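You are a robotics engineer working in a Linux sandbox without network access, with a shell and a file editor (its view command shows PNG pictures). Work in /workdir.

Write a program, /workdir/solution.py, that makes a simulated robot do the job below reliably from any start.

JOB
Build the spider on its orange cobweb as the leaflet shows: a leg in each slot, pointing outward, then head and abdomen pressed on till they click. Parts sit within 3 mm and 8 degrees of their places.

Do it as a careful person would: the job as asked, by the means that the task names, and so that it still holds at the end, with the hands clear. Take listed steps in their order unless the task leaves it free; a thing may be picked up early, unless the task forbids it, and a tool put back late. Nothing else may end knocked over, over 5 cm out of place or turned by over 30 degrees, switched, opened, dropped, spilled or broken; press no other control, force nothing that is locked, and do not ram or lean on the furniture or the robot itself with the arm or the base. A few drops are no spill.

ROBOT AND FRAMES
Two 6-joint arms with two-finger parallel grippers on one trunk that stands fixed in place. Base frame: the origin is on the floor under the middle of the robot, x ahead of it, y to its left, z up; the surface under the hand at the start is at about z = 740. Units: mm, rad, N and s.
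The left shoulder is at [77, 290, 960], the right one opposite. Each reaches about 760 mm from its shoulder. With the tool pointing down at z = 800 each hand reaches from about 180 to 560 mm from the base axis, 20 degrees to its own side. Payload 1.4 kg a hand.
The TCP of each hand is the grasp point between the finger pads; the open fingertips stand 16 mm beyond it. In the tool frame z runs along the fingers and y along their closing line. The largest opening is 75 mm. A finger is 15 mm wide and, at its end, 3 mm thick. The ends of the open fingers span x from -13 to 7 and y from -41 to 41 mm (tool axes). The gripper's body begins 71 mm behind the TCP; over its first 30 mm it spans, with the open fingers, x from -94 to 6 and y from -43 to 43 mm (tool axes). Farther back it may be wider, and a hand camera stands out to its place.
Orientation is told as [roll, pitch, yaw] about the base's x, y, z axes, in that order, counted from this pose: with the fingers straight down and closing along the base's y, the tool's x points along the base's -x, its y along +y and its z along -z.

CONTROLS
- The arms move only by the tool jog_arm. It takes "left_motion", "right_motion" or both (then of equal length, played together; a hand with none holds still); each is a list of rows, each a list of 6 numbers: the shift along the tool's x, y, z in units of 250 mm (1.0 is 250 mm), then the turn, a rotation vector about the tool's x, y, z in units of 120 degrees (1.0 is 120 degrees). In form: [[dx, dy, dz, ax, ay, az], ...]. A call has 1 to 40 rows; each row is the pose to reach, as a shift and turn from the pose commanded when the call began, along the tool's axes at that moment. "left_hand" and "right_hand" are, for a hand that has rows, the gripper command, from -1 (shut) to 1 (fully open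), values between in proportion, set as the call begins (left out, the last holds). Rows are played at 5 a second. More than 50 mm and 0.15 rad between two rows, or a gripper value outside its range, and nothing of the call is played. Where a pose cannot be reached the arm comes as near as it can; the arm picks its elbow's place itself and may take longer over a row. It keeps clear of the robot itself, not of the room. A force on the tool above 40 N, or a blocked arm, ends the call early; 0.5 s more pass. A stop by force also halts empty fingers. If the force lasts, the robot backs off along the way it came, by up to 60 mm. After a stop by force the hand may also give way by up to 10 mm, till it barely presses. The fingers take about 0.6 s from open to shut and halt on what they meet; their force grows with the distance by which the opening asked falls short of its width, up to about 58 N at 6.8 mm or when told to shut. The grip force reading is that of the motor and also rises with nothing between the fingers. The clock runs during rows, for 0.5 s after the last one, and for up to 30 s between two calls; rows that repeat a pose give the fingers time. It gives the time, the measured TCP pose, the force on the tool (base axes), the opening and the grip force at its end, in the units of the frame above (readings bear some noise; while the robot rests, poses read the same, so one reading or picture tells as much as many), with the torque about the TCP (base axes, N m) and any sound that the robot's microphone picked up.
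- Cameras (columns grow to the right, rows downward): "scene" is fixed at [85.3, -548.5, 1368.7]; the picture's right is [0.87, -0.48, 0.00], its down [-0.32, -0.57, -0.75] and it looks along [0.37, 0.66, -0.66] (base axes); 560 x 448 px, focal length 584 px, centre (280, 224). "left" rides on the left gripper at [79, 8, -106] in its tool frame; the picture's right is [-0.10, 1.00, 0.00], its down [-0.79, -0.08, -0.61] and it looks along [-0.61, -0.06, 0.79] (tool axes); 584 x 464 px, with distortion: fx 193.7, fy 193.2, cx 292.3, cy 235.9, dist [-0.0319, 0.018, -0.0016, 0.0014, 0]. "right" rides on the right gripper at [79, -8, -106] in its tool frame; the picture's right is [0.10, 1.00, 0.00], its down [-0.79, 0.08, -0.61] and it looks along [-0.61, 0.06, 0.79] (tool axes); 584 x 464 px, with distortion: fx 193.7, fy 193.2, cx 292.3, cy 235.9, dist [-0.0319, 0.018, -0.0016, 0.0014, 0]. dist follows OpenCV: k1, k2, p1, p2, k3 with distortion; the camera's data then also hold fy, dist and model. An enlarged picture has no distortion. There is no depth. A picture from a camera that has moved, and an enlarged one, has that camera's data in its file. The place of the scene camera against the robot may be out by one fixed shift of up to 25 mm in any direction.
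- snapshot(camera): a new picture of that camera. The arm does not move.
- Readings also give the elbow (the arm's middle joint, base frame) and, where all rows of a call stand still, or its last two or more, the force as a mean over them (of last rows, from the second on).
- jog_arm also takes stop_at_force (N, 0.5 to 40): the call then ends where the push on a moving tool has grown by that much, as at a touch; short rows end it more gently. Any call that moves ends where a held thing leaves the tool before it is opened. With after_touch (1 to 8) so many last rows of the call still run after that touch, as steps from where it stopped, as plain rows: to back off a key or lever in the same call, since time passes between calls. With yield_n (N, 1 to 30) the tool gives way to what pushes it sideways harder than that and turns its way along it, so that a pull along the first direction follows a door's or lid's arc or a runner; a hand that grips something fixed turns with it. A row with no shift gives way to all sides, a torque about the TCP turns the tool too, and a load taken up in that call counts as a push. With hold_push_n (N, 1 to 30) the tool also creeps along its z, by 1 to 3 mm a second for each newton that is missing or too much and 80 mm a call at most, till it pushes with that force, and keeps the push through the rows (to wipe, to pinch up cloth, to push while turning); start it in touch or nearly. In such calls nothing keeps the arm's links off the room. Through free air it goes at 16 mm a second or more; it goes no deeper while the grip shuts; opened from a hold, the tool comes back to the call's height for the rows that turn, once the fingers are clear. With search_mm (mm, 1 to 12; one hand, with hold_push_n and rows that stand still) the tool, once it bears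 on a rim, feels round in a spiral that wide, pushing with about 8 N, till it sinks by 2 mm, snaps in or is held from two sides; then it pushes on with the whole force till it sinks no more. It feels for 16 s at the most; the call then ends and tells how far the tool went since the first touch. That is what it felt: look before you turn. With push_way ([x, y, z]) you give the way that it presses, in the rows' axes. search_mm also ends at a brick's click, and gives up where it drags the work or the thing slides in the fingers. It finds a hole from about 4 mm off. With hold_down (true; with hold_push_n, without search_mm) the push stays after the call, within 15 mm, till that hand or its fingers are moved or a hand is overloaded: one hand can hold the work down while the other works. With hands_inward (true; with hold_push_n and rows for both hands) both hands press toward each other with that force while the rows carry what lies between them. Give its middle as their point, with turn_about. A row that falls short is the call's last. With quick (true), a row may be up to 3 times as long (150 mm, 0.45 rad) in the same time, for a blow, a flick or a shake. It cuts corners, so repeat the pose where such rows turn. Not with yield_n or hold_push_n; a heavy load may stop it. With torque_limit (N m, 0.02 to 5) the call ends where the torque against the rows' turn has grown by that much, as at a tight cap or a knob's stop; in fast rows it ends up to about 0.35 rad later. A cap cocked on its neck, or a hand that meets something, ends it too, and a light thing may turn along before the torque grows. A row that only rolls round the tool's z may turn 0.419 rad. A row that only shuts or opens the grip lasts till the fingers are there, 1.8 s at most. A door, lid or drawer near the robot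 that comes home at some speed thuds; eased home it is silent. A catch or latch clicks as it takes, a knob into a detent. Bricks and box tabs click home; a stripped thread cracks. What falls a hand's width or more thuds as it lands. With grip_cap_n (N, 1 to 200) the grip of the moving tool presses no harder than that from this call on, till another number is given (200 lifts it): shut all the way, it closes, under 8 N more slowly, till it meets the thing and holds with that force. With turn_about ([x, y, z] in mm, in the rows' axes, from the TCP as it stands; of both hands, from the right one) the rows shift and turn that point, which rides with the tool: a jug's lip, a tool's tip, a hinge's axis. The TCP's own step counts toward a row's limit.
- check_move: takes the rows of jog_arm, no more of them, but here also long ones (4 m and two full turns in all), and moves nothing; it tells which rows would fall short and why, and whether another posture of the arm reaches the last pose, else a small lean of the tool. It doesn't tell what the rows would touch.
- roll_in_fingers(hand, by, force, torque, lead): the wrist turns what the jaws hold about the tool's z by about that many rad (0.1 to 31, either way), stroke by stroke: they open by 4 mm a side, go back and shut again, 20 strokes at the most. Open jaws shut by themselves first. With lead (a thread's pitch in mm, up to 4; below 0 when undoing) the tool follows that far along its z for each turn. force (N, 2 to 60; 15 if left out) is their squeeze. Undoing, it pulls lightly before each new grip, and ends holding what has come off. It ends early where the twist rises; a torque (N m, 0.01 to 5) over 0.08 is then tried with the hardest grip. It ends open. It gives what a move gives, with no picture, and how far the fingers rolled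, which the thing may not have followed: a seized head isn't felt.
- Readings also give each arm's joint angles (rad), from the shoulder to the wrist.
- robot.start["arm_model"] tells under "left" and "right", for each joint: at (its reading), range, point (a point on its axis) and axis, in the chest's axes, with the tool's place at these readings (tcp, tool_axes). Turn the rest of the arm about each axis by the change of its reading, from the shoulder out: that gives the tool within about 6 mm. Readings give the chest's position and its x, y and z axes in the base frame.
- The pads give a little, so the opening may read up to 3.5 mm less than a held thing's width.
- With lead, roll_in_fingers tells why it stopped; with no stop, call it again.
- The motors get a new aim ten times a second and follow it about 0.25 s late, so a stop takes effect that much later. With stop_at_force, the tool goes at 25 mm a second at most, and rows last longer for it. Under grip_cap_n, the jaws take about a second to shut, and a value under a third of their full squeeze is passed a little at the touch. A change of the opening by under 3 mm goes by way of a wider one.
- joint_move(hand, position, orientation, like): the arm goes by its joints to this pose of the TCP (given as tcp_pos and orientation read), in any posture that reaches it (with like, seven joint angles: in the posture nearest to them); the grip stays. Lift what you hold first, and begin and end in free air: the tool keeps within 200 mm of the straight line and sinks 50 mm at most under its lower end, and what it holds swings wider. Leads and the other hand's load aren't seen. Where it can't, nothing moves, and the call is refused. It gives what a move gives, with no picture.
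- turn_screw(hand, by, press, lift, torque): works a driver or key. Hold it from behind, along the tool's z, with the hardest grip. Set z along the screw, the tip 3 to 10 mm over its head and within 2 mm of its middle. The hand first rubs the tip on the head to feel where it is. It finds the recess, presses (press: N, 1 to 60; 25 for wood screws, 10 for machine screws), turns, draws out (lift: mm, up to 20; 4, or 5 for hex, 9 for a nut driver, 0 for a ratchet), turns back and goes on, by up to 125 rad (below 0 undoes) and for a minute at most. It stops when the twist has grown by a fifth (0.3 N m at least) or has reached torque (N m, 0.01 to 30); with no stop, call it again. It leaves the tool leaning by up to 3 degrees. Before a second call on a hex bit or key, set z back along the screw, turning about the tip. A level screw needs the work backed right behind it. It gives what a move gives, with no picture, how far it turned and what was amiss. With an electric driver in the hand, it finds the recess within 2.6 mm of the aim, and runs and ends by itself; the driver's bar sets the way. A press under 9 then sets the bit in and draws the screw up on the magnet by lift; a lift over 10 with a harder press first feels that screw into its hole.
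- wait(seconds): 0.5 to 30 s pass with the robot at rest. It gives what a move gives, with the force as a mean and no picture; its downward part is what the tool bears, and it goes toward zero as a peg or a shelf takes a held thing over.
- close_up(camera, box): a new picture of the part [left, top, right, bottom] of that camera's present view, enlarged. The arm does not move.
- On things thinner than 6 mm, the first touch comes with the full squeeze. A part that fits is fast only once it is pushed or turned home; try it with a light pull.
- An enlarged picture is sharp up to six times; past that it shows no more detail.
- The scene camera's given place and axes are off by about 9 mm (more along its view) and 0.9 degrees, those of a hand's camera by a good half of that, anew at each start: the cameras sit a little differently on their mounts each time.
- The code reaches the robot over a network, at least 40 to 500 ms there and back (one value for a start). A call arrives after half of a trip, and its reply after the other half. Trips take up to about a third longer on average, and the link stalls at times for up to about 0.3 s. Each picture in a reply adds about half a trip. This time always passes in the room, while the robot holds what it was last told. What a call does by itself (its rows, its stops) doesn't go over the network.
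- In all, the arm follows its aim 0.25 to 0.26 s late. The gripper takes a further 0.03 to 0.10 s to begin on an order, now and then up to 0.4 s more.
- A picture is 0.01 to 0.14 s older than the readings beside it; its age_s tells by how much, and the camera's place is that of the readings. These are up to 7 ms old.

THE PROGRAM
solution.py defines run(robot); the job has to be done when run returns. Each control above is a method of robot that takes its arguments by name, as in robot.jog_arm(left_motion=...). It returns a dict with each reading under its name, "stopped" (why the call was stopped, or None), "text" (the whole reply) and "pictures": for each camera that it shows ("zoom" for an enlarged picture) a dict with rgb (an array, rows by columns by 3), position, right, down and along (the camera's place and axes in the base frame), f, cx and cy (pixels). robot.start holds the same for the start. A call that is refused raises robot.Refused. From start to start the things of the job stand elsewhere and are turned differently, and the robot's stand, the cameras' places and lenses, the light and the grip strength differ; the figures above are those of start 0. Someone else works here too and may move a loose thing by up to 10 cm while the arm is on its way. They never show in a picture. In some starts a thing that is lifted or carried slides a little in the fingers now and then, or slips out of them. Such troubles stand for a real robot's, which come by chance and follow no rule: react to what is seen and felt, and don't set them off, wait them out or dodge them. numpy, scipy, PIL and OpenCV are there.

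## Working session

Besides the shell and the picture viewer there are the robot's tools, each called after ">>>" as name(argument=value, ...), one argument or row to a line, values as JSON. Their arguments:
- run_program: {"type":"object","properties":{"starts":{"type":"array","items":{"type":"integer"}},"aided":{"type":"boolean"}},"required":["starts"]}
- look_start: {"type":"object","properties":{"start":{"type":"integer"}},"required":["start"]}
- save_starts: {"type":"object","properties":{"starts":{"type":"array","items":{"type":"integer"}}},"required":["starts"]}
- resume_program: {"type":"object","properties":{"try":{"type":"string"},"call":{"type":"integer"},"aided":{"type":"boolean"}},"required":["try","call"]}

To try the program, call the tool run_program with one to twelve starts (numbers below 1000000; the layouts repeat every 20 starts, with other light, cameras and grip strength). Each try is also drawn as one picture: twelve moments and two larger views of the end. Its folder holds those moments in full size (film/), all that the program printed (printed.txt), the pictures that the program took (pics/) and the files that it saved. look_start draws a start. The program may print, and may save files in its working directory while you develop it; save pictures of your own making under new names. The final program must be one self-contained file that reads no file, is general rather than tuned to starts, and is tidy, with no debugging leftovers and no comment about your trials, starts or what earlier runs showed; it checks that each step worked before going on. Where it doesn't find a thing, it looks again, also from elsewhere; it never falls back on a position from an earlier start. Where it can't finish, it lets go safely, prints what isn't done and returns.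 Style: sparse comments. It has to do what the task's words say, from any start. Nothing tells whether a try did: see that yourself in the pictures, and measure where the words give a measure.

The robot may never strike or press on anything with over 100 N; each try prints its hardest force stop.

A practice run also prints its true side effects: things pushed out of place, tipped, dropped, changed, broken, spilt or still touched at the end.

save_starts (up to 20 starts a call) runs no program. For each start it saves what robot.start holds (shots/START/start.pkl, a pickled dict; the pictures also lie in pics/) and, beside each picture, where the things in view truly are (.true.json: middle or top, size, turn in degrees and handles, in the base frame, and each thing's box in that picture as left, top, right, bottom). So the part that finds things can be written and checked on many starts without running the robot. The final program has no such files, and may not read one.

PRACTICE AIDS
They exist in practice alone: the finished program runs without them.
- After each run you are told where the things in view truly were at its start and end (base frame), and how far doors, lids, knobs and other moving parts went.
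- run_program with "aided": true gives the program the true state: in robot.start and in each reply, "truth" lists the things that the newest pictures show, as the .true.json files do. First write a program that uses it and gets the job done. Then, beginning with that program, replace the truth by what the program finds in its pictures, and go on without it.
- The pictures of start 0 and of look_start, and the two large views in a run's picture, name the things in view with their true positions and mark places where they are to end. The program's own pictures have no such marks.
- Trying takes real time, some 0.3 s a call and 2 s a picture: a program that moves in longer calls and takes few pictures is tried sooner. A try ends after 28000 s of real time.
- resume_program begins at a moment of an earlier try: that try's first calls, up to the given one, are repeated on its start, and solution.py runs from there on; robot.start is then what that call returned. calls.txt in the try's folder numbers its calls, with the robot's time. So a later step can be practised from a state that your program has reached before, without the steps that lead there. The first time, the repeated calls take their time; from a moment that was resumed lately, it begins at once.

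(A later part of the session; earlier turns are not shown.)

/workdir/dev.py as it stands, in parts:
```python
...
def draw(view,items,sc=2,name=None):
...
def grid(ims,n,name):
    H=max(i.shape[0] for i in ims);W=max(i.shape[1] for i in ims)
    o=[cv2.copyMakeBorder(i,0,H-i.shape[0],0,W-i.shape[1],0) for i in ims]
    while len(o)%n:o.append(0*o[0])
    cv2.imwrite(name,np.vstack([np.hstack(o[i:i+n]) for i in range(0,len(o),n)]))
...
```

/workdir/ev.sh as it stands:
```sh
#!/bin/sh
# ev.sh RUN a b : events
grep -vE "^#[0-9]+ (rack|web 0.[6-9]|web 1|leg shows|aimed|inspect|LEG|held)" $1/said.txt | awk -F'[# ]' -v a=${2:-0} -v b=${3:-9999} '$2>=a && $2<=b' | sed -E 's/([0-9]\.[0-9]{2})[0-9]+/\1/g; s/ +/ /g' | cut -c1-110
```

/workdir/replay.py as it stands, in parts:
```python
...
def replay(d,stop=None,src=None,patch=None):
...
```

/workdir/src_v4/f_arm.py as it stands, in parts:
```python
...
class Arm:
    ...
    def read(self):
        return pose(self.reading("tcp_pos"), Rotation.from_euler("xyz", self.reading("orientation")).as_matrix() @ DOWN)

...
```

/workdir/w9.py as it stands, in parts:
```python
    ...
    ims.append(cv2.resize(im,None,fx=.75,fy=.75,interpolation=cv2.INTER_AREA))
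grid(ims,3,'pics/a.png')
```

>>> run_program(
  starts=[40,41,42,43,44,45,46,47,48,49],
)

```text
start 40: the program ran to its end; ended at 558 s after 263 calls; force stops 0; side effects: none; picture: runs/027_start40/film.png
truly, at the start (base frame, mm): cobweb stand middle [388.0, -3.0, 760.0], turned -93.0 degrees; spider leg middle [338.0, 154.0, 772.0], turned 90.0 degrees; spider leg middle [380.0, 154.0, 772.0], turned 90.0 degrees; spider leg middle [422.0, 154.0, 772.0], turned 90.0 degrees; spider leg middle [464.0, 154.0, 772.0], turned 90.0 degrees; spider leg middle [338.0, -190.0, 772.0], turned -90.0 degrees; spider leg middle [380.0, -190.0, 772.0], turned -90.0 degrees; spider leg middle [422.0, -190.0, 772.0], turned -90.0 degrees; spider leg middle [464.0, -190.0, 772.0], turned -90.0 degrees; spider head middle [263.0, 145.0, 753.0], turned 0.0 degrees; spider abdomen middle [223.0, -85.0, 761.0], turned 91.0 degrees; leg bone middle [464.0, -331.0, 767.0], turned 180.0 degrees; backbone middle [351.0, -338.0, 758.0], turned -70.0 degrees; leg bone middle [464.0, -369.0, 767.0], turned 180.0 degrees; ribcage middle [271.0, -358.0, 765.0], turned -98.0 degrees; arm bone middle [465.0, -407.0, 768.0], turned 180.0 degrees
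truly, at the end (base frame, mm): cobweb stand middle [387.0, -1.0, 760.0], turned -93.0 degrees; spider leg middle [429.0, 35.0, 776.0], turned 41.0 degrees; spider leg middle [343.0, -33.0, 776.0], turned -143.0 degrees; spider leg middle [368.0, -52.0, 776.0], turned -111.0 degrees; spider leg middle [398.0, -55.0, 776.0], turned -79.0 degrees; spider leg middle [425.0, -41.0, 776.0], turned -47.0 degrees; spider leg middle [404.0, 51.0, 776.0], turned 73.0 degrees; spider leg middle [348.0, 37.0, 776.0], turned 136.0 degrees; spider leg middle [373.0, 52.0, 776.0], turned 105.0 degrees; spider head middle [387.0, -1.0, 785.0], turned -93.0 degrees; spider abdomen middle [454.0, -5.0, 777.0], turned -94.0 degrees; ribcage middle [271.0, -358.0, 765.0], turned -98.0 degrees; grinning skull middle [352.0, -428.0, 773.0], turned -105.0 degrees; pelvis middle [266.0, -458.0, 753.0], turned -80.0 degrees; backbone middle [351.0, -338.0, 758.0], turned -70.0 degrees; leg bone middle [464.0, -369.0, 767.0], turned 180.0 degrees
[]
calls 263 pics 88 cpu 38

start 41: the program ran to its end; ended at 556 s after 279 calls; force stops 0; side effects: none; picture: runs/027_start41/film.png
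truly, at the start (base frame, mm): cobweb stand middle [449.0, -23.0, 760.0], turned -85.0 degrees; spider leg middle [388.0, 154.0, 772.0], turned 90.0 degrees; spider leg middle [430.0, 154.0, 772.0], turned 90.0 degrees; spider leg middle [472.0, 154.0, 772.0], turned 90.0 degrees; spider leg middle [514.0, 154.0, 772.0], turned 90.0 degrees; spider leg middle [388.0, -190.0, 772.0], turned -90.0 degrees; spider leg middle [430.0, -190.0, 772.0], turned -90.0 degrees; spider leg middle [472.0, -190.0, 772.0], turned -90.0 degrees; spider leg middle [514.0, -190.0, 772.0], turned -90.0 degrees; spider head middle [603.0, 5.0, 753.0], turned 117.0 degrees; spider abdomen middle [282.0, -8.0, 761.0], turned 138.0 degrees; ribcage middle [321.0, -358.0, 765.0], turned -98.0 degrees; backbone middle [401.0, -338.0, 758.0], turned -70.0 degrees; leg bone middle [514.0, -331.0, 767.0], turned 180.0 degrees; grinning skull middle [402.0, -428.0, 773.0], turned -105.0 degrees; leg bone middle [514.0, -369.0, 767.0], turned 180.0 degrees
truly, at the end (base frame, mm): cobweb stand middle [446.0, -21.0, 760.0], turned -86.0 degrees; spider leg middle [482.0, 20.0, 776.0], turned 49.0 degrees; spider leg middle [455.0, 33.0, 776.0], turned 80.0 degrees; spider leg middle [407.0, -60.0, 776.0], turned -135.0 degrees; spider leg middle [433.0, -74.0, 776.0], turned -104.0 degrees; spider leg middle [401.0, 11.0, 776.0], turned 144.0 degrees; spider leg middle [425.0, 30.0, 776.0], turned 112.0 degrees; spider leg middle [463.0, -73.0, 776.0], turned -71.0 degrees; spider leg middle [488.0, -56.0, 776.0], turned -39.0 degrees; spider head middle [446.0, -21.0, 785.0], turned -86.0 degrees; spider abdomen middle [512.0, -16.0, 777.0], turned -85.0 degrees; ribcage middle [321.0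, -358.0, 765.0], turned -98.0 degrees; pelvis middle [316.0, -458.0, 753.0], turned -80.0 degrees; grinning skull middle [402.0, -428.0, 773.0], turned -105.0 degrees; backbone middle [401.0, -338.0, 758.0], turned -70.0 degrees; leg bone middle [514.0, -369.0, 767.0], turned 180.0 degrees
[]
calls 279 pics 86 cpu 35

start 42: the program ran to its end; ended at 538 s after 263 calls; force stops 0; side effects: none; picture: runs/027_start42/film.png
truly, at the start (base frame, mm): cobweb stand middle [380.0, -22.0, 760.0], turned -92.0 degrees; spider leg middle [338.0, 154.0, 772.0], turned 90.0 degrees; spider leg middle [380.0, 154.0, 772.0], turned 90.0 degrees; spider leg middle [422.0, 154.0, 772.0], turned 90.0 degrees; spider leg middle [464.0, 154.0, 772.0], turned 90.0 degrees; spider leg middle [338.0, -190.0, 772.0], turned -90.0 degrees; spider leg middle [380.0, -190.0, 772.0], turned -90.0 degrees; spider leg middle [422.0, -190.0, 772.0], turned -90.0 degrees; spider leg middle [464.0, -190.0, 772.0], turned -90.0 degrees; spider head middle [217.0, -222.0, 753.0], turned 11.0 degrees; spider abdomen middle [552.0, -10.0, 761.0], turned 122.0 degrees; grinning skull middle [352.0, -428.0, 773.0], turned -105.0 degrees; pelvis middle [266.0, -458.0, 753.0], turned -80.0 degrees; ribcage middle [271.0, -358.0, 765.0], turned -98.0 degrees; backbone middle [351.0, -338.0, 758.0], turned -70.0 degrees; graveyard plinth middle [401.0, -593.0, 771.0], turned -90.0 degrees
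truly, at the end (base frame, mm): cobweb stand middle [381.0, -20.0, 760.0], turned -92.0 degrees; spider leg middle [396.0, 33.0, 776.0], turned 74.0 degrees; spider leg middle [421.0, 17.0, 776.0], turned 42.0 degrees; spider leg middle [362.0, -71.0, 776.0], turned -109.0 degrees; spider leg middle [338.0, -54.0, 776.0], turned -142.0 degrees; spider leg middle [340.0, 17.0, 776.0], turned 138.0 degrees; spider leg middle [365.0, 33.0, 776.0], turned 106.0 degrees; spider leg middle [392.0, -73.0, 776.0], turned -78.0 degrees; spider leg middle [419.0, -59.0, 776.0], turned -46.0 degrees; spider head middle [381.0, -20.0, 785.0], turned -90.0 degrees; spider abdomen middle [448.0, -22.0, 777.0], turned -92.0 degrees; ribcage middle [271.0, -358.0, 765.0], turned -98.0 degrees; grinning skull middle [352.0, -428.0, 773.0], turned -105.0 degrees; pelvis middle [266.0, -458.0, 753.0], turned -80.0 degrees; backbone middle [351.0, -338.0, 758.0], turned -70.0 degrees; leg bone middle [464.0, -369.0, 767.0], turned 180.0 degrees
[]
calls 263 pics 86 cpu 46

start 43: the program ran to its end; ended at 722 s after 336 calls; force stops 0; side effects: none; picture: runs/027_start43/film.png
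truly, at the start (base frame, mm): cobweb stand middle [519.0, -20.0, 760.0], turned 89.0 degrees; spider leg middle [388.0, 154.0, 772.0], turned 90.0 degrees; spider leg middle [430.0, 154.0, 772.0], turned 90.0 degrees; spider leg middle [472.0, 154.0, 772.0], turned 90.0 degrees; spider leg middle [514.0, 154.0, 772.0], turned 90.0 degrees; spider leg middle [388.0, -190.0, 772.0], turned -90.0 degrees; spider leg middle [430.0, -190.0, 772.0], turned -90.0 degrees; spider leg middle [472.0, -190.0, 772.0], turned -90.0 degrees; spider leg middle [514.0, -190.0, 772.0], turned -90.0 degrees; spider head middle [306.0, 127.0, 753.0], turned -130.0 degrees; spider abdomen middle [312.0, -52.0, 761.0], turned -46.0 degrees; ribcage middle [321.0, -358.0, 765.0], turned -98.0 degrees; backbone middle [401.0, -338.0, 758.0], turned -70.0 degrees; leg bone middle [514.0, -331.0, 767.0], turned 180.0 degrees; grinning skull middle [402.0, -428.0, 773.0], turned -105.0 degrees; leg bone middle [514.0, -369.0, 767.0], turned 180.0 degrees
truly, at the end (base frame, mm): cobweb stand middle [489.0, -17.0, 760.0], turned 90.0 degrees; spider leg middle [531.0, 19.0, 776.0], turned 41.0 degrees; spider leg middle [476.0, 36.0, 776.0], turned 105.0 degrees; spider leg middle [506.0, 35.0, 776.0], turned 72.0 degrees; spider leg middle [450.0, -55.0, 776.0], turned -136.0 degrees; spider leg middle [477.0, -70.0, 776.0], turned -103.0 degrees; spider leg middle [507.0, -69.0, 776.0], turned -72.0 degrees; spider leg middle [531.0, -52.0, 776.0], turned -40.0 degrees; spider leg middle [450.0, 21.0, 776.0], turned 136.0 degrees; spider head middle [489.0, -17.0, 786.0], turned 93.0 degrees; spider abdomen middle [422.0, -18.0, 777.0], turned 92.0 degrees; ribcage middle [321.0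, -358.0, 765.0], turned -98.0 degrees; pelvis middle [316.0, -458.0, 753.0], turned -80.0 degrees; grinning skull middle [402.0, -428.0, 773.0], turned -105.0 degrees; backbone middle [401.0, -338.0, 758.0], turned -70.0 degrees; leg bone middle [514.0, -369.0, 767.0], turned 180.0 degrees
Setback: the leg has slid in the fingers
Setback: the leg has slid in the fingers
Setback: the leg has slid in the fingers
[]
calls 336 pics 103 cpu 46

start 44: the program ran to its end; ended at 539 s after 298 calls; force stops 0; side effects: none; picture: runs/027_start44/film.png
truly, at the start (base frame, mm): cobweb stand middle [519.0, -22.0, 760.0], turned -86.0 degrees; spider leg middle [438.0, 154.0, 772.0], turned 90.0 degrees; spider leg middle [480.0, 154.0, 772.0], turned 90.0 degrees; spider leg middle [522.0, 154.0, 772.0], turned 90.0 degrees; spider leg middle [564.0, 154.0, 772.0], turned 90.0 degrees; spider leg middle [438.0, -190.0, 772.0], turned -90.0 degrees; spider leg middle [480.0, -190.0, 772.0], turned -90.0 degrees; spider leg middle [522.0, -190.0, 772.0], turned -90.0 degrees; spider leg middle [564.0, -190.0, 772.0], turned -90.0 degrees; spider head middle [373.0, 24.0, 753.0], turned -95.0 degrees; spider abdomen middle [352.0, -88.0, 761.0], turned -47.0 degrees; pelvis middle [366.0, -458.0, 753.0], turned -80.0 degrees; ribcage middle [371.0, -358.0, 765.0], turned -98.0 degrees; grinning skull middle [452.0, -428.0, 773.0], turned -105.0 degrees; backbone middle [451.0, -338.0, 758.0], turned -70.0 degrees; graveyard plinth middle [501.0, -593.0, 771.0], turned -90.0 degrees
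truly, at the end (base frame, mm): cobweb stand middle [450.0, -4.0, 760.0], turned -86.0 degrees; spider leg middle [487.0, 37.0, 776.0], turned 48.0 degrees; spider leg middle [411.0, -42.0, 776.0], turned -136.0 degrees; spider leg middle [437.0, -57.0, 776.0], turned -104.0 degrees; spider leg middle [459.0, 51.0, 776.0], turned 81.0 degrees; spider leg middle [406.0, 28.0, 776.0], turned 144.0 degrees; spider leg middle [430.0, 47.0, 776.0], turned 112.0 degrees; spider leg middle [467.0, -56.0, 776.0], turned -72.0 degrees; spider leg middle [493.0, -39.0, 776.0], turned -39.0 degrees; spider head middle [450.0, -4.0, 785.0], turned -86.0 degrees; spider abdomen middle [517.0, 1.0, 777.0], turned -85.0 degrees; ribcage middle [371.0, -358.0, 765.0], turned -98.0 degrees; pelvis middle [366.0, -458.0, 753.0], turned -80.0 degrees; grinning skull middle [452.0, -428.0, 773.0], turned -105.0 degrees; backbone middle [451.0, -338.0, 758.0], turned -70.0 degrees; leg bone middle [564.0, -369.0, 767.0], turned 180.0 degrees
[]
calls 298 pics 90 cpu 43

start 45: the program ran to its end; ended at 590 s after 256 calls; force stops 0; side effects: none; picture: runs/027_start45/film.png
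truly, at the start (base frame, mm): cobweb stand middle [423.0, 80.0, 760.0], turned 87.0 degrees; spider leg middle [388.0, 254.0, 772.0], turned 90.0 degrees; spider leg middle [430.0, 254.0, 772.0], turned 90.0 degrees; spider leg middle [472.0, 254.0, 772.0], turned 90.0 degrees; spider leg middle [514.0, 254.0, 772.0], turned 90.0 degrees; spider leg middle [388.0, -90.0, 772.0], turned -90.0 degrees; spider leg middle [430.0, -90.0, 772.0], turned -90.0 degrees; spider leg middle [472.0, -90.0, 772.0], turned -90.0 degrees; spider leg middle [514.0, -90.0, 772.0], turned -90.0 degrees; spider head middle [293.0, 250.0, 753.0], turned -29.0 degrees; spider abdomen middle [301.0, -103.0, 761.0], turned -32.0 degrees; ribcage middle [321.0, -258.0, 765.0], turned -98.0 degrees; backbone middle [401.0, -238.0, 758.0], turned -70.0 degrees; leg bone middle [514.0, -231.0, 767.0], turned 180.0 degrees; grinning skull middle [402.0, -328.0, 773.0], turned -105.0 degrees; leg bone middle [514.0, -269.0, 767.0], turned 180.0 degrees
truly, at the end (base frame, mm): cobweb stand middle [343.0, 91.0, 760.0], turned 12.0 degrees; spider leg middle [398.0, 85.0, 776.0], turned -7.0 degrees; spider leg middle [386.0, 57.0, 776.0], turned -38.0 degrees; spider leg middle [296.0, 64.0, 776.0], turned -150.0 degrees; spider leg middle [318.0, 43.0, 776.0], turned -118.0 degrees; spider leg middle [393.0, 115.0, 776.0], turned 26.0 degrees; spider leg middle [373.0, 138.0, 776.0], turned 58.0 degrees; spider leg middle [289.0, 93.0, 776.0], turned 178.0 degrees; spider leg middle [298.0, 122.0, 776.0], turned 146.0 degrees; spider head middle [343.0, 91.0, 785.0], turned 12.0 degrees; spider abdomen middle [330.0, 157.0, 777.0], turned 11.0 degrees; pelvis middle [316.0, -358.0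, 753.0], turned -80.0 degrees; ribcage middle [321.0, -258.0, 765.0], turned -98.0 degrees; grinning skull middle [402.0, -328.0, 773.0], turned -105.0 degrees; backbone middle [401.0, -238.0, 758.0], turned -70.0 degrees; graveyard plinth middle [451.0, -493.0, 771.0], turned -90.0 degrees
[]
calls 256 pics 84 cpu 47

start 46: the program ran to its end; ended at 644 s after 292 calls; force stops 0; side effects: none; picture: runs/027_start46/film.png
truly, at the start (base frame, mm): cobweb stand middle [502.0, -20.0, 760.0], turned -87.0 degrees; spider leg middle [438.0, 154.0, 772.0], turned 90.0 degrees; spider leg middle [480.0, 154.0, 772.0], turned 90.0 degrees; spider leg middle [522.0, 154.0, 772.0], turned 90.0 degrees; spider leg middle [564.0, 154.0, 772.0], turned 90.0 degrees; spider leg middle [438.0, -190.0, 772.0], turned -90.0 degrees; spider leg middle [480.0, -190.0, 772.0], turned -90.0 degrees; spider leg middle [522.0, -190.0, 772.0], turned -90.0 degrees; spider leg middle [564.0, -190.0, 772.0], turned -90.0 degrees; spider head middle [336.0, -21.0, 753.0], turned -61.0 degrees; spider abdomen middle [357.0, 156.0, 761.0], turned -131.0 degrees; pelvis middle [366.0, -458.0, 753.0], turned -80.0 degrees; ribcage middle [371.0, -358.0, 765.0], turned -98.0 degrees; grinning skull middle [452.0, -428.0, 773.0], turned -105.0 degrees; backbone middle [451.0, -338.0, 758.0], turned -70.0 degrees; graveyard plinth middle [501.0, -593.0, 771.0], turned -90.0 degrees
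truly, at the end (base frame, mm): cobweb stand middle [428.0, -3.0, 760.0], turned -86.0 degrees; spider leg middle [464.0, 38.0, 776.0], turned 48.0 degrees; spider leg middle [389.0, -41.0, 776.0], turned -135.0 degrees; spider leg middle [414.0, -56.0, 776.0], turned -105.0 degrees; spider leg middle [438.0, 51.0, 776.0], turned 80.0 degrees; spider leg middle [383.0, 29.0, 776.0], turned 144.0 degrees; spider leg middle [407.0, 47.0, 776.0], turned 112.0 degrees; spider leg middle [445.0, -55.0, 776.0], turned -71.0 degrees; spider leg middle [470.0, -38.0, 776.0], turned -40.0 degrees; spider head middle [428.0, -3.0, 785.0], turned -86.0 degrees; spider abdomen middle [495.0, 1.0, 777.0], turned -86.0 degrees; ribcage middle [371.0, -358.0, 765.0], turned -98.0 degrees; pelvis middle [366.0, -458.0, 753.0], turned -80.0 degrees; grinning skull middle [452.0, -428.0, 773.0], turned -105.0 degrees; backbone middle [451.0, -338.0, 758.0], turned -70.0 degrees; leg bone middle [564.0, -369.0, 767.0], turned 180.0 degrees
Setback: the head is not where it was
[]
calls 292 pics 89 cpu 56

start 47: the program ran to its end; ended at 950 s after 393 calls; force stops 0; side effects: none; picture: runs/027_start47/film.png
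truly, at the start (base frame, mm): cobweb stand middle [525.0, -34.0, 760.0], turned 91.0 degrees; spider leg middle [438.0, 154.0, 772.0], turned 90.0 degrees; spider leg middle [480.0, 154.0, 772.0], turned 90.0 degrees; spider leg middle [522.0, 154.0, 772.0], turned 90.0 degrees; spider leg middle [564.0, 154.0, 772.0], turned 90.0 degrees; spider leg middle [438.0, -190.0, 772.0], turned -90.0 degrees; spider leg middle [480.0, -190.0, 772.0], turned -90.0 degrees; spider leg middle [522.0, -190.0, 772.0], turned -90.0 degrees; spider leg middle [564.0, -190.0, 772.0], turned -90.0 degrees; spider head middle [315.0, 35.0, 753.0], turned 124.0 degrees; spider abdomen middle [329.0, -79.0, 761.0], turned -38.0 degrees; pelvis middle [366.0, -458.0, 753.0], turned -80.0 degrees; ribcage middle [371.0, -358.0, 765.0], turned -98.0 degrees; grinning skull middle [452.0, -428.0, 773.0], turned -105.0 degrees; backbone middle [451.0, -338.0, 758.0], turned -70.0 degrees; graveyard plinth middle [501.0, -593.0, 771.0], turned -90.0 degrees
truly, at the end (base frame, mm): cobweb stand middle [463.0, 5.0, 760.0], turned 92.0 degrees; spider leg middle [478.0, 57.0, 776.0], turned 74.0 degrees; spider leg middle [504.0, 41.0, 776.0], turned 41.0 degrees; spider leg middle [451.0, -49.0, 776.0], turned -102.0 degrees; spider leg middle [425.0, -35.0, 776.0], turned -134.0 degrees; spider leg middle [482.0, -47.0, 776.0], turned -70.0 degrees; spider leg middle [448.0, 57.0, 776.0], turned 106.0 degrees; spider leg middle [506.0, -29.0, 776.0], turned -38.0 degrees; spider leg middle [423.0, 42.0, 776.0], turned 137.0 degrees; spider head middle [459.0, 11.0, 792.0], turned 94.0 degrees; spider abdomen middle [329.0, -79.0, 761.0], turned -38.0 degrees; ribcage middle [371.0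, -358.0, 765.0], turned -98.0 degrees; pelvis middle [366.0, -458.0, 753.0], turned -80.0 degrees; grinning skull middle [452.0, -428.0, 773.0], turned -105.0 degrees; backbone middle [451.0, -338.0, 758.0], turned -70.0 degrees; leg bone middle [564.0, -369.0, 767.0], turned 180.0 degrees
Setback: the grip on the web reads 0 mm
Setback: the head did not click
Setback: could not find: head
Setback: could not find: head
Setback: could not find: head
Setback: could not find: head
Setback: could not find: head
['head', 'abdomen']
calls 393 pics 129 cpu 94

start 48: the program ran to its end; ended at 569 s after 275 calls; force stops 0; side effects: none; picture: runs/027_start48/film.png
truly, at the start (base frame, mm): cobweb stand middle [550.0, 30.0, 760.0], turned 1.0 degrees; spider leg middle [438.0, 204.0, 772.0], turned 90.0 degrees; spider leg middle [480.0, 204.0, 772.0], turned 90.0 degrees; spider leg middle [522.0, 204.0, 772.0], turned 90.0 degrees; spider leg middle [564.0, 204.0, 772.0], turned 90.0 degrees; spider leg middle [438.0, -140.0, 772.0], turned -90.0 degrees; spider leg middle [480.0, -140.0, 772.0], turned -90.0 degrees; spider leg middle [522.0, -140.0, 772.0], turned -90.0 degrees; spider leg middle [564.0, -140.0, 772.0], turned -90.0 degrees; spider head middle [330.0, -214.0, 753.0], turned 174.0 degrees; spider abdomen middle [378.0, 30.0, 761.0], turned 116.0 degrees; pelvis middle [366.0, -408.0, 753.0], turned -80.0 degrees; ribcage middle [371.0, -308.0, 765.0], turned -98.0 degrees; grinning skull middle [452.0, -378.0, 773.0], turned -105.0 degrees; backbone middle [451.0, -288.0, 758.0], turned -70.0 degrees; graveyard plinth middle [501.0, -543.0, 771.0], turned -90.0 degrees
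truly, at the end (base frame, mm): cobweb stand middle [445.0, 22.0, 760.0], turned -74.0 degrees; spider leg middle [493.0, -4.0, 776.0], turned -28.0 degrees; spider leg middle [443.0, -32.0, 776.0], turned -92.0 degrees; spider leg middle [414.0, -23.0, 776.0], turned -124.0 degrees; spider leg middle [472.0, 70.0, 776.0], turned 60.0 degrees; spider leg middle [472.0, -25.0, 776.0], turned -60.0 degrees; spider leg middle [443.0, 77.0, 776.0], turned 92.0 degrees; spider leg middle [415.0, 68.0, 776.0], turned 123.0 degrees; spider leg middle [395.0, 45.0, 776.0], turned 156.0 degrees; spider head middle [445.0, 22.0, 785.0], turned -74.0 degrees; spider abdomen middle [509.0, 40.0, 777.0], turned -74.0 degrees; pelvis middle [366.0, -408.0, 753.0], turned -80.0 degrees; ribcage middle [371.0, -308.0, 765.0], turned -98.0 degrees; grinning skull middle [452.0, -378.0, 773.0], turned -105.0 degrees; backbone middle [451.0, -288.0, 758.0], turned -70.0 degrees; graveyard plinth middle [501.0, -543.0, 771.0], turned -90.0 degrees
[]
calls 275 pics 86 cpu 53

start 49: the program ran to its end; ended at 554 s after 281 calls; force stops 0; side effects: none; picture: runs/027_start49/film.png
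truly, at the start (base frame, mm): cobweb stand middle [490.0, -26.0, 760.0], turned -86.0 degrees; spider leg middle [438.0, 154.0, 772.0], turned 90.0 degrees; spider leg middle [480.0, 154.0, 772.0], turned 90.0 degrees; spider leg middle [522.0, 154.0, 772.0], turned 90.0 degrees; spider leg middle [564.0, 154.0, 772.0], turned 90.0 degrees; spider leg middle [438.0, -190.0, 772.0], turned -90.0 degrees; spider leg middle [480.0, -190.0, 772.0], turned -90.0 degrees; spider leg middle [522.0, -190.0, 772.0], turned -90.0 degrees; spider leg middle [564.0, -190.0, 772.0], turned -90.0 degrees; spider head middle [332.0, 80.0, 753.0], turned -114.0 degrees; spider abdomen middle [320.0, -13.0, 761.0], turned -134.0 degrees; pelvis middle [366.0, -458.0, 753.0], turned -80.0 degrees; ribcage middle [371.0, -358.0, 765.0], turned -98.0 degrees; grinning skull middle [452.0, -428.0, 773.0], turned -105.0 degrees; backbone middle [451.0, -338.0, 758.0], turned -70.0 degrees; graveyard plinth middle [501.0, -593.0, 771.0], turned -90.0 degrees
truly, at the end (base frame, mm): cobweb stand middle [450.0, -9.0, 760.0], turned -86.0 degrees; spider leg middle [411.0, -47.0, 776.0], turned -136.0 degrees; spider leg middle [487.0, 32.0, 776.0], turned 48.0 degrees; spider leg middle [437.0, -62.0, 776.0], turned -104.0 degrees; spider leg middle [460.0, 45.0, 776.0], turned 80.0 degrees; spider leg middle [406.0, 23.0, 776.0], turned 144.0 degrees; spider leg middle [430.0, 42.0, 776.0], turned 112.0 degrees; spider leg middle [492.0, -45.0, 776.0], turned -40.0 degrees; spider leg middle [467.0, -61.0, 776.0], turned -72.0 degrees; spider head middle [450.0, -9.0, 785.0], turned -86.0 degrees; spider abdomen middle [517.0, -4.0, 777.0], turned -85.0 degrees; ribcage middle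 [371.0, -358.0, 765.0], turned -98.0 degrees; pelvis middle [366.0, -458.0, 753.0], turned -80.0 degrees; grinning skull middle [452.0, -428.0, 773.0], turned -105.0 degrees; backbone middle [451.0, -338.0, 758.0], turned -70.0 degrees; leg bone middle [564.0, -369.0, 767.0], turned 180.0 degrees
[]
calls 281 pics 86 cpu 44
```

```bash
cd /workdir && sed -n '/PART head/,$p' runs/027_start47/said.txt | sed -E 's/([0-9]\.[0-9]{2})[0-9]+/\1/g; s/ +/ /g' | cut -c1-110 | head -40; ./ev.sh runs/027_start47 0 60 | head -20
```

```text
#202 PART head left 0.95 10
#206 head 0.76 129 [-1.08 1.88 0.29 0.6 0.38 1.36]
#210 in hand 0.72 83 [-0.41 0.05 0.68 -0.14 0.96 -0.16] 45.6
#210 held [-0.11 0.05 -0.67 -0.22 0.91 0.15] 45.6
#212 web 0.93 275 [-0.84 -1.77 0.94 -0.2 0.42 0.02]
#212 in hand 0.67 70 [-2.24 0.29 -4.55 0.09 -2.43 -1.6 ] 45.6
#214 web 0.94 218 [-0.41 0.05 -0.07 -0.1 0.34 0. ]
#216 web 0.94 187 [-0.01 0.32 -0.35 -0.06 0.22 0.05]
#217 aimed (0, 0) [-0.1 -0.11 12.51 0.04 0.02 -0.29]
#218 DOWN [-0.05 0.31 3.91 0.04 0.02 -0.29] [ 3.1 -2. 6.7] False
#219 MORE 2.31 13.4
#220 PRESS 18 [-0.18 0.83 1.11 -0.14 0.31 -0.35] [ 2.6 -1.3 19.1] False
#221 PRESS 24 [-0.39 1.03 0.21 -0.14 0.31 -0.24] [ 0.4 -0.1 23.9] False
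#222 PRESS 30 [ 0.73 3.04 -4.13 0.24 -0.08 0.26] [-3.6 3.7 28.4] False
#223 PRESS 30 [ 0.9 3.94 -6.04 0.46 -0.19 0.32] [-1. 1.7 30.1] False
#226 PRESS 0 [-0.64 2.78 -1.92 0.24 0.04 0.25] [-5.2 4.2 2.4] False
#227 PRESS 20 [ 0.03 3.34 -5.12 0.18 -0.08 0.27] [ 1.1 -1.1 20.6] False
#228 PRESS 30 [ 1.73 4.93 -8.85 0.52 -0.41 0.48] [-2.8 2.2 28.2] False
#229 PRESS 30 [ 2.1 5.58 -11.26 0.63 -0.53 0.46] [-1. 0. 29.9] False
#232 PRESS 0 [ 2.41 5.06 -8.66 0.63 -0.58 0.58] [-2.4 1.8 0.1] False
#233 PRESS 30 [ 3.69 6.98 -14.98 0.74 -0.86 0.67] [-3.2 1.7 27.6] False
#234 PRESS 30 [ 4.7 7.98 -17.39 1.03 -1.03 0.67] [ 0.2 0.6 30.4] False
#237 TROUBLE the head did not click
#268 TROUBLE could not find: head
#299 TROUBLE could not find: head
#330 TROUBLE could not find: head
#361 TROUBLE could not find: head
#392 TROUBLE could not find: head
#23 web(527.4 -37.9 0.0 y90.7 t0.0) rack0(503.8 119.4 0.0 y89.4 t0.0) rack1(502.3 -163.0 0.0 y-90.5 t0.0) head
#23 CARRY web right (527.4 -37.9 0.0 y90.7 t0.0) (457.4 -7.9 0.0 y90.7 t0.0) 24
#29 TROUBLE the grip on the web reads 0 mm
#44 INTO web 0
#46 in hand 0.91 75 [ 0.38 0.07 0.33 0.03 -0. 0.04] 6.7
#52 DOWN [-0.21 -0.02 -0.4 -0.26 -0.47 0.01] [-1.1 0.7 5.4] False
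```

```bash
cd /workdir && ./ev.sh runs/027_start43 | grep -vE "in hand 0.[6-9]" | head -70; ./ev.sh runs/027_start48 | grep -E "CARRY|set down|web"
```

```text
#24 web(508.9 -20.5 0.0 y88.1 t0.0) rack0(440.5 123.0 0.0 y89.1 t0.0) rack1(437.3 -161.0 0.0 y-91.0 t0.0) head
#24 CARRY web right (508.9 -20.5 0.0 y88.1 t0.0) (468.9 -20.5 0.0 y88.1 t0.0) 16
#33 set down (467.9 -20.3 -0.7 y88.2 t0.2) 4.2 33.1
#44 INTO web 0
#54 DOWN [ 1.26 -0.46 -1.45 -0.29 -0.02 -0.01] [-5.7 -3.3 6.6] False
#65 INTO web 1
#74 DOWN [-0.35 -0.09 -0.95 -0.06 0.03 0.16] [-6.9 -2.9 6.7] False
#86 INTO web 2
#94 DOWN [ 1.4 -0.65 7.78 -0.28 -0.24 -0.08] [-6.9 4.4 5.6] False
#95 MORE 6.88 9.6
#95 TROUBLE the leg has slid in the fingers
#99 SIDE 0.58 0.94 [-1.36 0. 0.79 -0. -1.31 0. ]
#100 INTO web 2
#109 DOWN [ 0.52 -0.3 9.08 -0.19 -0.12 -0.07] [-8.4 6. 2.9] False
#110 MORE 8.15 10.9
#115 DOWN [ 1.12 0.26 8.29 -0.05 -0.2 -0.12] [-2.3 1.6 5.4] False
#116 MORE 7.66 9.7
#123 DOWN [-0.42 0.06 7.6 0.07 0.2 -0.2 ] [ 5.6 -3.5 7.2] False
#124 MORE 6.77 11.3
#124 TROUBLE the leg has slid in the fingers
#128 SIDE 0.76 0.93 [-1.71 0. 0.61 0. 1.26 -0. ]
#129 INTO rack1 -63.0
#140 DOWN [ 1.22 -0.43 -3. -0.04 0.04 -0.09] [-1.4 1.9 6.8] False
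#151 INTO web 2
#159 DOWN [ 1.56 -0.67 7.11 -0.13 -0.14 -0.04] [-4.8 2.6 5.2] False
#160 MORE 6.40 10.6
#160 TROUBLE the leg has slid in the fingers
#164 SIDE 0.83 0.89 [-3.45 0. 3.05 0. 0.87 -0. ]
#165 INTO web 2
#173 DOWN [ 0.68 0.5 9.86 0.02 -0.18 0.05] [-4.9 3.1 6.4] False
#177 DOWN [ 1.14 -0.54 2.91 -0.43 -0.2 0.05] [1.2 0.1 2.4] False
#178 MORE -3.46 10.2
#189 INTO web 3
#198 DOWN [-0.21 -0.12 -0.37 -0.08 0.42 -0.16] [-2.3 3.3 5.1] False
#210 INTO web 4
#218 DOWN [-0.22 -0.45 -0.2 -0.02 0.24 0.35] [-6.8 -4. 6.8] False
#230 INTO web 5
#239 DOWN [-0.6 0.14 -0.55 -0.19 -0.09 -0.1 ] [ 3.5 -2.4 7.8] False
#251 INTO web 6
#261 DOWN [ 0.42 0.12 0.87 0.25 -0.07 0.07] [2.2 0. 6.2] False
#272 INTO web 7
#281 DOWN [-0.39 0.1 -0.6 0.28 0.23 -0.13] [5.1 4.1 7.2] False
#293 PART head left 0.82 20
#297 head 0.72 108 [ 5.2 -5.06 0.88 0.07 0.32 3.06]
#309 DOWN [-0.89 0.16 5.04 -0.12 0.02 -0.04] [-5.6 4.1 6.3] False
#310 MORE -0.19 11.8
#311 PRESS 18 [-2.93 0.55 -5.37 0.14 0.57 0.22] [-2.5 1.9 19.3] True
#315 CHECK 0.64 [-0.08 0.42 1.9 0.88 2.52 1.9 ]
#315 PART abdomen left 0.84 40
#318 abdomen 0.74 118 [ 1.03 -5.69 1. -1.18 0.23 1.01]
#331 DOWN [-1.18 -1.88 -0.71 -0.56 0.08 0.32] [-3.5 3.8 8.5] True
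#335 CHECK 0.68 [-0.28 -0.48 -1.17 2.01 -0.26 0.4 ]
#23 web(561.5 23.9 0.0 y-0.2 t0.0) rack0(514.4 168.1 0.0 y88.9 t0.0) rack1(510.1 -115.0 0.0 y-91.1 t0.0) head(
#23 CARRY abdomen left (392.7 32.7 0.0 y116.2 t0.0) (357.2 165.8 0.0 y156.2 t0.0) 0
#33 set down (356.7 166.0 -2.3 y156.1 t0.4) 4.3 48.1
#37 CARRY web left (561.5 23.9 0.0 y-0.2 t0.0) (461.5 13.9 0.0 y-75.2 t0.0) 32
#45 set down (459.7 18.1 -1.1 y-74.7 t1.0) 5.0 33.0
#57 INTO web 0
#81 INTO web 1
#105 INTO web 2
#125 INTO web 3
#144 INTO web 4
#163 INTO web 5
#183 INTO web 6
#203 INTO web 7
```

```bash
cd /workdir && awk -F'[# ]' '$2>=76 && $2<=178' runs/027_start43/said.txt | grep -v "leg shows" | sed -E 's/([0-9]\.[0-9]{2})[0-9]+/\1/g; s/ +/ /g' | cut -c1-90 | head -70
```

```text
#78 web 0.89 258 [ 1.29 -0.75 1.2 -0.02 -0.26 0.3 ]
#78 LEG left -63.0 2 0.87 25
#82 rack1 0.86 241 [ 2.21 2.31 2.27 0.02 -1.01 0.35]
#85 rack1 0.67 72 [ 3.43 -0.36 -1.85 0.36 -1.09 0.73]
#85 held [ 3.83 0. -0.69 0. -0.85 0. ] 6.9
#86 INTO web 2
#88 web 0.98 366 [ 2.52 1.1 -1.84 0.41 -0. -0.24]
#88 in hand 0.97 75 [-0.06 -0.52 -0.03 -0.03 0. -0.03] 6.8
#90 web 0.93 219 [ 1.25 0.17 -0.6 0.16 0.04 0.1 ]
#92 web 0.90 157 [ 0.75 0.07 -0.57 0.16 0.08 0.01]
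#93 aimed (0, 0) [ 0.39 -0.76 15.69 -0.21 -0.01 -0.06]
#94 DOWN [ 1.4 -0.65 7.78 -0.28 -0.24 -0.08] [-6.9 4.4 5.6] False
#95 MORE 6.88 9.6
#95 TROUBLE the leg has slid in the fingers
#99 SIDE 0.58 0.94 [-1.36 0. 0.79 -0. -1.31 0. ]
#100 INTO web 2
#102 web 0.97 370 [ 0.6 -1.19 0.18 0.07 0.16 0.03]
#102 in hand 0.95 72 [ 0.42 0.1 0.44 -0.03 0.02 -0.03] 6.8
#104 web 0.92 225 [-1.06 0.94 0.1 0.04 0.07 -0.07]
#106 web 0.90 164 [-1.19 1.43 -0.18 -0.04 0.05 -0.04]
#108 aimed (0, 0) [ 0.04 -0.7 14.58 -0.2 -0.12 -0.07]
#109 DOWN [ 0.52 -0.3 9.08 -0.19 -0.12 -0.07] [-8.4 6. 2.9] False
#110 MORE 8.15 10.9
#112 web 0.88 159 [-0.1 0.64 0.58 -0.05 0.03 -0.14]
#114 aimed (0, 0) [ 0.38 0.51 13.79 -0.06 -0.2 -0.13]
#115 DOWN [ 1.12 0.26 8.29 -0.05 -0.2 -0.12] [-2.3 1.6 5.4] False
#116 MORE 7.66 9.7
#118 web 0.89 155 [ 1.05 -1.51 0.86 -0.12 0.04 0.27]
#122 aimed (-1, 0) [-1.63 0.19 14.1 0.06 0.2 -0.2 ]
#123 DOWN [-0.42 0.06 7.6 0.07 0.2 -0.2 ] [ 5.6 -3.5 7.2] False
#124 MORE 6.77 11.3
#124 TROUBLE the leg has slid in the fingers
#128 SIDE 0.76 0.93 [-1.71 0. 0.61 0. 1.26 -0. ]
#129 INTO rack1 -63.0
#131 rack1 0.91 243 [ 0.62 0.73 1.59 0.04 -0.4 -0.12]
#131 in hand 0.92 69 [ 0.31 0.17 0.31 -0.03 -0. -0.03] 6.8
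#133 rack1 0.69 74 [-0.37 0.71 0.92 0.07 0.06 0.15]
#135 rack1 0.63 53 [-0.5 -0.9 0.83 0.05 -1.46 0.1 ]
#139 aimed (0, 0) [ 0.61 0.85 12.96 0.14 -0.03 -0.11]
#140 DOWN [ 1.22 -0.43 -3. -0.04 0.04 -0.09] [-1.4 1.9 6.8] False
#144 rack1 0.74 119 [-1.23 -0.1 -0.73 0.17 0.61 0.2 ]
#144 LEG left -63.0 2 0.87 25
#147 rack1 0.82 238 [-0. -0.44 -0.17 0.05 -0.1 0.01]
#150 rack1 0.67 72 [ 3.04 -0.82 -2.97 0.39 -0.74 0.5 ]
#150 held [ 4.03 0. -5.11 0. -0.44 0. ] 6.9
#151 INTO web 2
#153 web 0.98 366 [ 2.46 0.44 -1.23 0.4 -0.23 0. ]
#153 in hand 0.78 64 [-0.27 -0.5 -0.25 -0. 0.01 -0.03] 6.7
#155 web 0.92 213 [ 1.35 -0.57 0.13 0.13 -0.15 0.16]
#157 web 0.91 164 [-0.14 0.74 -0.05 0.09 -0.04 0.01]
#158 aimed (0, 0) [ 0.27 -0.45 15.45 -0.1 0.15 0.06]
#159 DOWN [ 1.56 -0.67 7.11 -0.13 -0.14 -0.04] [-4.8 2.6 5.2] False
#160 MORE 6.40 10.6
#160 TROUBLE the leg has slid in the fingers
#164 SIDE 0.83 0.89 [-3.45 0. 3.05 0. 0.87 -0. ]
#165 INTO web 2
#167 web 0.97 344 [ 1.29 -1.31 0.08 0.03 -0.05 0.04]
#167 in hand 0.86 72 [-0.01 0.29 -0.07 -0.01 -0.01 -0.03] 6.7
#169 web 0.92 220 [ 0.02 0.89 -0.07 0.07 -0.1 0.06]
#171 web 0.89 161 [-1.1 0.6 0.32 -0.06 -0.03 -0.11]
#172 aimed (0, 0) [-0.17 -0.07 16.08 0.02 -0.06 -0.01]
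#173 DOWN [ 0.68 0.5 9.86 0.02 -0.18 0.05] [-4.9 3.1 6.4] False
#175 web 0.92 171 [-1.09 1.07 0.55 -0.04 -0.03 -0.09]
#176 aimed (0, 0) [ 0.14 0.7 15.12 0.01 -0.17 0.06]
#177 DOWN [ 1.14 -0.54 2.91 -0.43 -0.2 0.05] [1.2 0.1 2.4] False
#178 MORE -3.46 10.2
```

```bash
cd /workdir && cat > w10.py <<'E'
from replay import *
from dev import draw,grid
import pickle
ims=[];keep=[]
def patch(G):
    f=G['Handler'].in_hand
    def g(self,model,sigma,mm):
        arm=self.hold.arm;T0=G['inv'](arm.mount)@self.hold.T
        r=f(self,model,sigma,mm)
        if self.hold.name=='head':
            keep.append((self.view.__dict__,T0,G['inv'](arm.mount)@r.T,sigma,arm.mount))
            ims.append(draw(self.view,[(model,T0),(model,G['inv'](arm.mount)@r.T)],1.3))
        return r
    G['Handler'].in_hand=g
replay('runs/027_start47',stop=216,patch=patch)
pickle.dump(keep,open('head47.pkl','wb'))
grid(ims,2,'pics/a.png')
E
python3 w10.py
```

```text
Setback: the grip on the web reads 0 mm
calls 216 pics 74 cpu 49
```

View /workdir/pics/a.png

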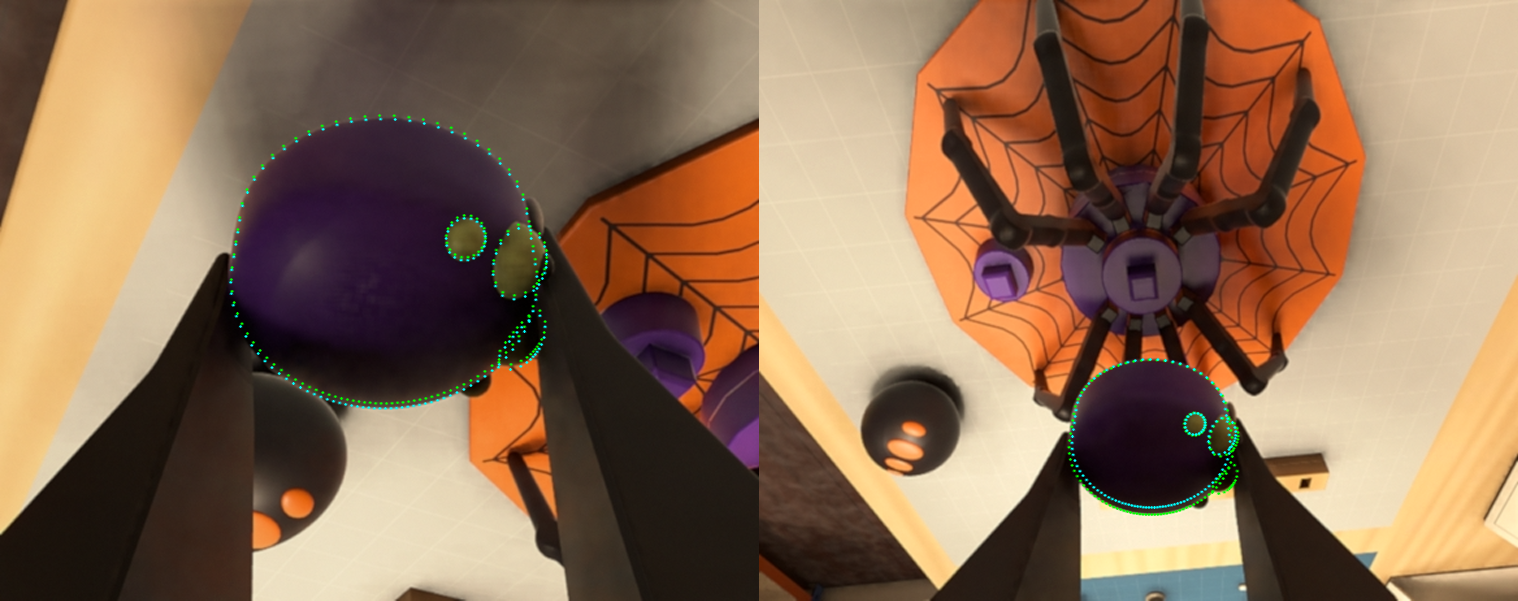

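```bash
cd /workdir && cat > w11.py <<'E'
import glob,re
from collections import Counter
C=Counter()
for run in sorted(glob.glob('runs/01[5-9]_*')+glob.glob('runs/02*')):
    try: said=open(run+'/said.txt').read().split('\n')
    except: continue
    cur=None;out=[]
    for l in said:
        w=l.split()
        if len(w)<2: continue
        if w[1]=='PART': cur=[w[2],[],[]];out.append(cur)
        elif w[1] in('LEG','CARRY'): cur=None
        if cur is None: continue
        nums=lambda s:[float(x) for x in re.findall(r'-?\d+\.\d*(?:e-?\d+)?',s)]
        if w[1]=='DOWN': cur[1].append('D%.0f%s'%(nums(l)[2],'!'*l.endswith('True')))
        if w[1]=='MORE': cur[1].append('M%.0f'%nums(l)[0])
        if w[1]=='PRESS': cur[1].append('%s:%.0f%s'%(w[2],nums(l)[2],'!'*l.endswith('True')))
        if w[1]=='in': cur[2].append('%.1f'%max(map(abs,nums(l)[1:4])))
    for n,seq,ih in out:
        if not seq: continue
        key=(n,len([s for s in seq if s[0]=='D']),len([s for s in seq if ':' in s]));C[key]+=1
        if key[1]>1 or key[2]>1 or (len(ih)>1 and float(ih[1])>2.3): print(run[5:],n,*seq,'inhand',ih)
print(sorted(C.items()))
E
python3 w11.py
```

```text
015_start0 head D6 12:2 18:-2! 24:-2! 30:-2! inhand ['1.3', '0.5', '0.7']
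015_start0 abdomen D0 12:-3! 18:-3! 24:-3! 30:-3! inhand ['0.6', '0.2', '0.9']
015_start12 head D5 12:2 18:-2! 24:-2! 30:-2! inhand ['3.0', '0.2', '0.8']
015_start12 abdomen D-1! 12:-1! 18:-1! 24:-1! 30:-1! inhand ['4.9', '0.3', '0.8']
015_start3 head D5 12:1 18:-3! 24:-3! 30:-3! inhand ['1.0', '0.7', '0.2']
015_start3 abdomen D-1! 12:-1! 18:-1! 24:-1! 30:-1! inhand ['1.5', '2.4', '1.7']
015_start6 head D6 12:3 18:-2! 24:-2! 30:-2! inhand ['1.5', '0.9', '0.6']
015_start6 abdomen D-1! 12:-1! 18:-1! 24:-1! 30:-1! inhand ['2.6', '0.5', '1.7']
016_start21 head D9 D8 D8 D8 D8 D8 D8 D8 D8 D8 D8 D8 D8 D7 D7 D8 D8 D8 D9 D8 D7 D7 D8 D8 D7 D8 D8 D8 D8 D8 D8 D8 D7 D8 D8 D7 D9 D8 D8 D8 D8 D7 D8 D8 D8 inhand ['1.4', '0.5', '0.1', '0.3', '0.4', '0.4', '0.6', '0.2', '0.2', '0.4', '0.3', '0.2', '0.5', '0.3', '0.3', '0.3', '0.6', '0.5', '0.5', '0.5', '0.3', '0.2', '0.3', '0.2', '0.3', '0.3', '0.3', '0.2', '0.3', '0.3', '0.5', '0.2', '0.3', '0.3', '0.4', '0.1', '0.5', '0.3', '0.2', '0.4', '0.6', '0.3', '0.4', '0.4', '0.3', '0.5', '0.4', '0.4', '0.2', '0.4', '0.5', '0.4', '0.4', '0.5', '0.5', '0.2']
016_start22 head D7 D6 12:3 18:-2! 24:-2! 30:-2! inhand ['1.5', '0.1', '0.2', '0.2', '0.5']
016_start22 abdomen D0 12:-3! 18:-3! 24:-3! 30:-3! inhand ['2.8', '0.2', '0.3', '0.8']
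016_start24 head D5 12:1 18:-3! 24:-3! 30:-3! inhand ['2.1', '0.3', '0.3', '0.2']
016_start24 abdomen D-1! 12:-1! 18:-1! 24:-1! 30:-1! inhand ['1.0', '0.8', '0.2', '0.9']
016_start25 head D6 12:3 18:-1! 24:-1! 30:-1! inhand ['2.3', '0.6', '0.1', '0.6']
016_start25 abdomen D19 D19 D19 D19 D18 D18 D18 D18 D18 D18 D17 D17 D17 D16 D17 D18 D19 D17 D19 D18 D18 D18 D18 D17 D17 D17 D19 D19 D18 D18 D17 D16 D16 D15 D18 D17 D20 D19 D19 D19 D19 D19 D18 D18 D18 inhand ['4.4', '0.2', '0.6', '0.8', '0.8', '0.8', '0.8', '0.8', '0.8', '0.8', '0.8', '0.9', '0.2', '0.6', '0.8', '0.8', '0.8', '0.8', '0.8', '0.8', '0.9', '0.8', '0.9', '0.2', '0.5', '0.8', '0.8', '0.8', '0.8', '0.8', '0.8', '0.8', '0.8', '0.8', '0.1', '0.6', '0.8', '0.9', '0.9', '0.9', '0.9', '0.9', '0.9', '0.7', '0.8', '0.1', '0.6', '0.8', '0.8', '0.8', '0.8', '0.8', '0.8', '0.8', '0.8', '0.8']
016_start27 head D6 12:1 18:-2! 24:-2! 30:-2! inhand ['0.7', '0.5', '0.4', '1.1']
016_start27 abdomen D-0! 12:-0! 18:-0! 24:-0! 30:-0! inhand ['2.2', '1.6', '2.5', '1.9']
016_start28 head D6 12:1 18:-3! 24:-3! 30:-3! inhand ['2.5', '0.2', '0.7', '0.3']
016_start28 abdomen D1 12:-2! 18:-2! 24:-2! 30:-2! inhand ['2.6', '0.4', '0.2', '0.9']
016_start29 head D7 D6 12:2 18:-2! 24:-2! 30:-2! inhand ['2.9', '0.1', '0.1', '0.1', '0.3']
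016_start29 abdomen D-1! 12:-1! 18:-1! 24:-1! 30:-1! inhand ['1.4', '0.4', '0.1', '1.1']
016_start31 head D5 12:2 18:-3! 24:-3! 30:-3! inhand ['1.0', '0.4', '0.2', '0.3']
016_start31 abdomen D-1! 12:-1! 18:-1! 24:-1! 30:-1! inhand ['3.5', '0.3', '0.1', '0.8']
016_start33 head D5 12:1 18:-3! 24:-3! 30:-3! inhand ['1.2', '0.4', '0.2', '1.2']
016_start33 abdomen D-1! 12:-1! 18:-1! 24:-1! 30:-1! inhand ['1.7', '0.4', '0.2', '1.5']
016_start35 head D6 D6 12:2 18:-2! 24:-2! 30:-2! inhand ['1.8', '0.2', '0.2', '1.4', '0.6']
016_start35 abdomen D-1! 12:-1! 18:-1! 24:-1! 30:-1! inhand ['1.7', '0.8', '0.3', '1.4']
018_start16 head D6 12:3 18:-1! 24:-1! 30:-1! inhand ['1.1', '0.9', '0.4']
018_start16 abdomen D-1! 12:-1! 18:-1! 24:-1! 30:-1! inhand ['1.8', '0.3', '0.3']
018_start18 head D6 D5 12:3 18:-2! 24:-2! 30:-2! inhand ['2.7', '0.2', '0.2']
018_start18 abdomen D-1! 12:-1! 18:-1! 24:-1! 30:-1! inhand ['1.7', '0.3', '0.3']
018_start19 head D5 12:2 18:-3! 24:-3! 30:-3! inhand ['0.6', '0.5', '0.1']
018_start19 abdomen D-1! 12:-1! 18:-1! 24:-1! 30:-1! inhand ['2.4', '0.4', '0.1']
018_start21 head D6 D6 12:2 18:-2! 24:-2! 30:-2! inhand ['1.2', '0.2', '0.2']
018_start21 abdomen D8 D8 D7 D-1! 12:-1! 18:-1! 24:-1! 30:-1! inhand ['1.5', '0.4', '0.7']
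018_start25 head D6 12:3 18:-1! 24:-1! 30:-1! inhand ['1.3', '0.5', '0.1']
018_start25 abdomen D1 12:-2! 18:-2! 24:-2! 30:-2! inhand ['3.9', '0.5', '0.7']
018_start34 head D4 12:3 18:2 24:0 30:-3 inhand ['4.7', '0.8', '1.8']
023_start5 abdomen D9 M8 D8 M7 D2 M-2 inhand ['1.4', '1.6']
023_start9 abdomen D9 M7 D9 M8 D9 M7 D-0 M-1 inhand ['1.6', '0.3']
026_start15 abdomen D10 M8 D-0! inhand ['1.5', '0.4']
026_start20 abdomen D9 M8 D8 M7 D8 M6 D8 M6 D8 M7 D8 M7 D-0 M-2 inhand ['2.3', '1.4']
026_start36 abdomen D9 M8 D8 M7 D8 M7 D9 M7 D-0! inhand ['1.8', '0.3']
027_start40 abdomen D9 M8 D1 M-1 inhand ['2.0', '0.8']
027_start41 abdomen D8 M6 D9 M7 D8 M7 D8 M7 D-1! inhand ['1.2', '0.3']
027_start43 head D5 M-0 18:-5! inhand ['1.3', '3.6']
027_start44 abdomen D9 M8 D9 M7 D8 M7 D-1! inhand ['1.1', '0.4']
027_start45 abdomen D9 M8 D0! inhand ['1.7', '0.6']
027_start46 abdomen D9 M8 D8 M7 D0! inhand ['0.5', '0.7']
027_start47 head D4 M2 18:1 24:0 30:-4 30:-6 0:-2 20:-5 30:-9 30:-11 0:-9 30:-15 30:-17 inhand ['0.7', '4.5']
027_start48 abdomen D9 M7 D9 M8 D0 M-1 inhand ['2.6', '0.1']
027_start49 abdomen D8 M7 D8 M7 D-1! inhand ['1.7', '0.1']
[(('abdomen', 1, 0), 11), (('abdomen', 1, 4), 16), (('abdomen', 2, 0), 3), (('abdomen', 3, 0), 4), (('abdomen', 4, 0), 2), (('abdomen', 4, 4), 1), (('abdomen', 5, 0), 2), (('abdomen', 7, 0), 1), (('abdomen', 45, 0), 1), (('head', 1, 1), 22), (('head', 1, 4), 14), (('head', 1, 11), 1), (('head', 2, 4), 5), (('head', 45, 0), 1)]
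```

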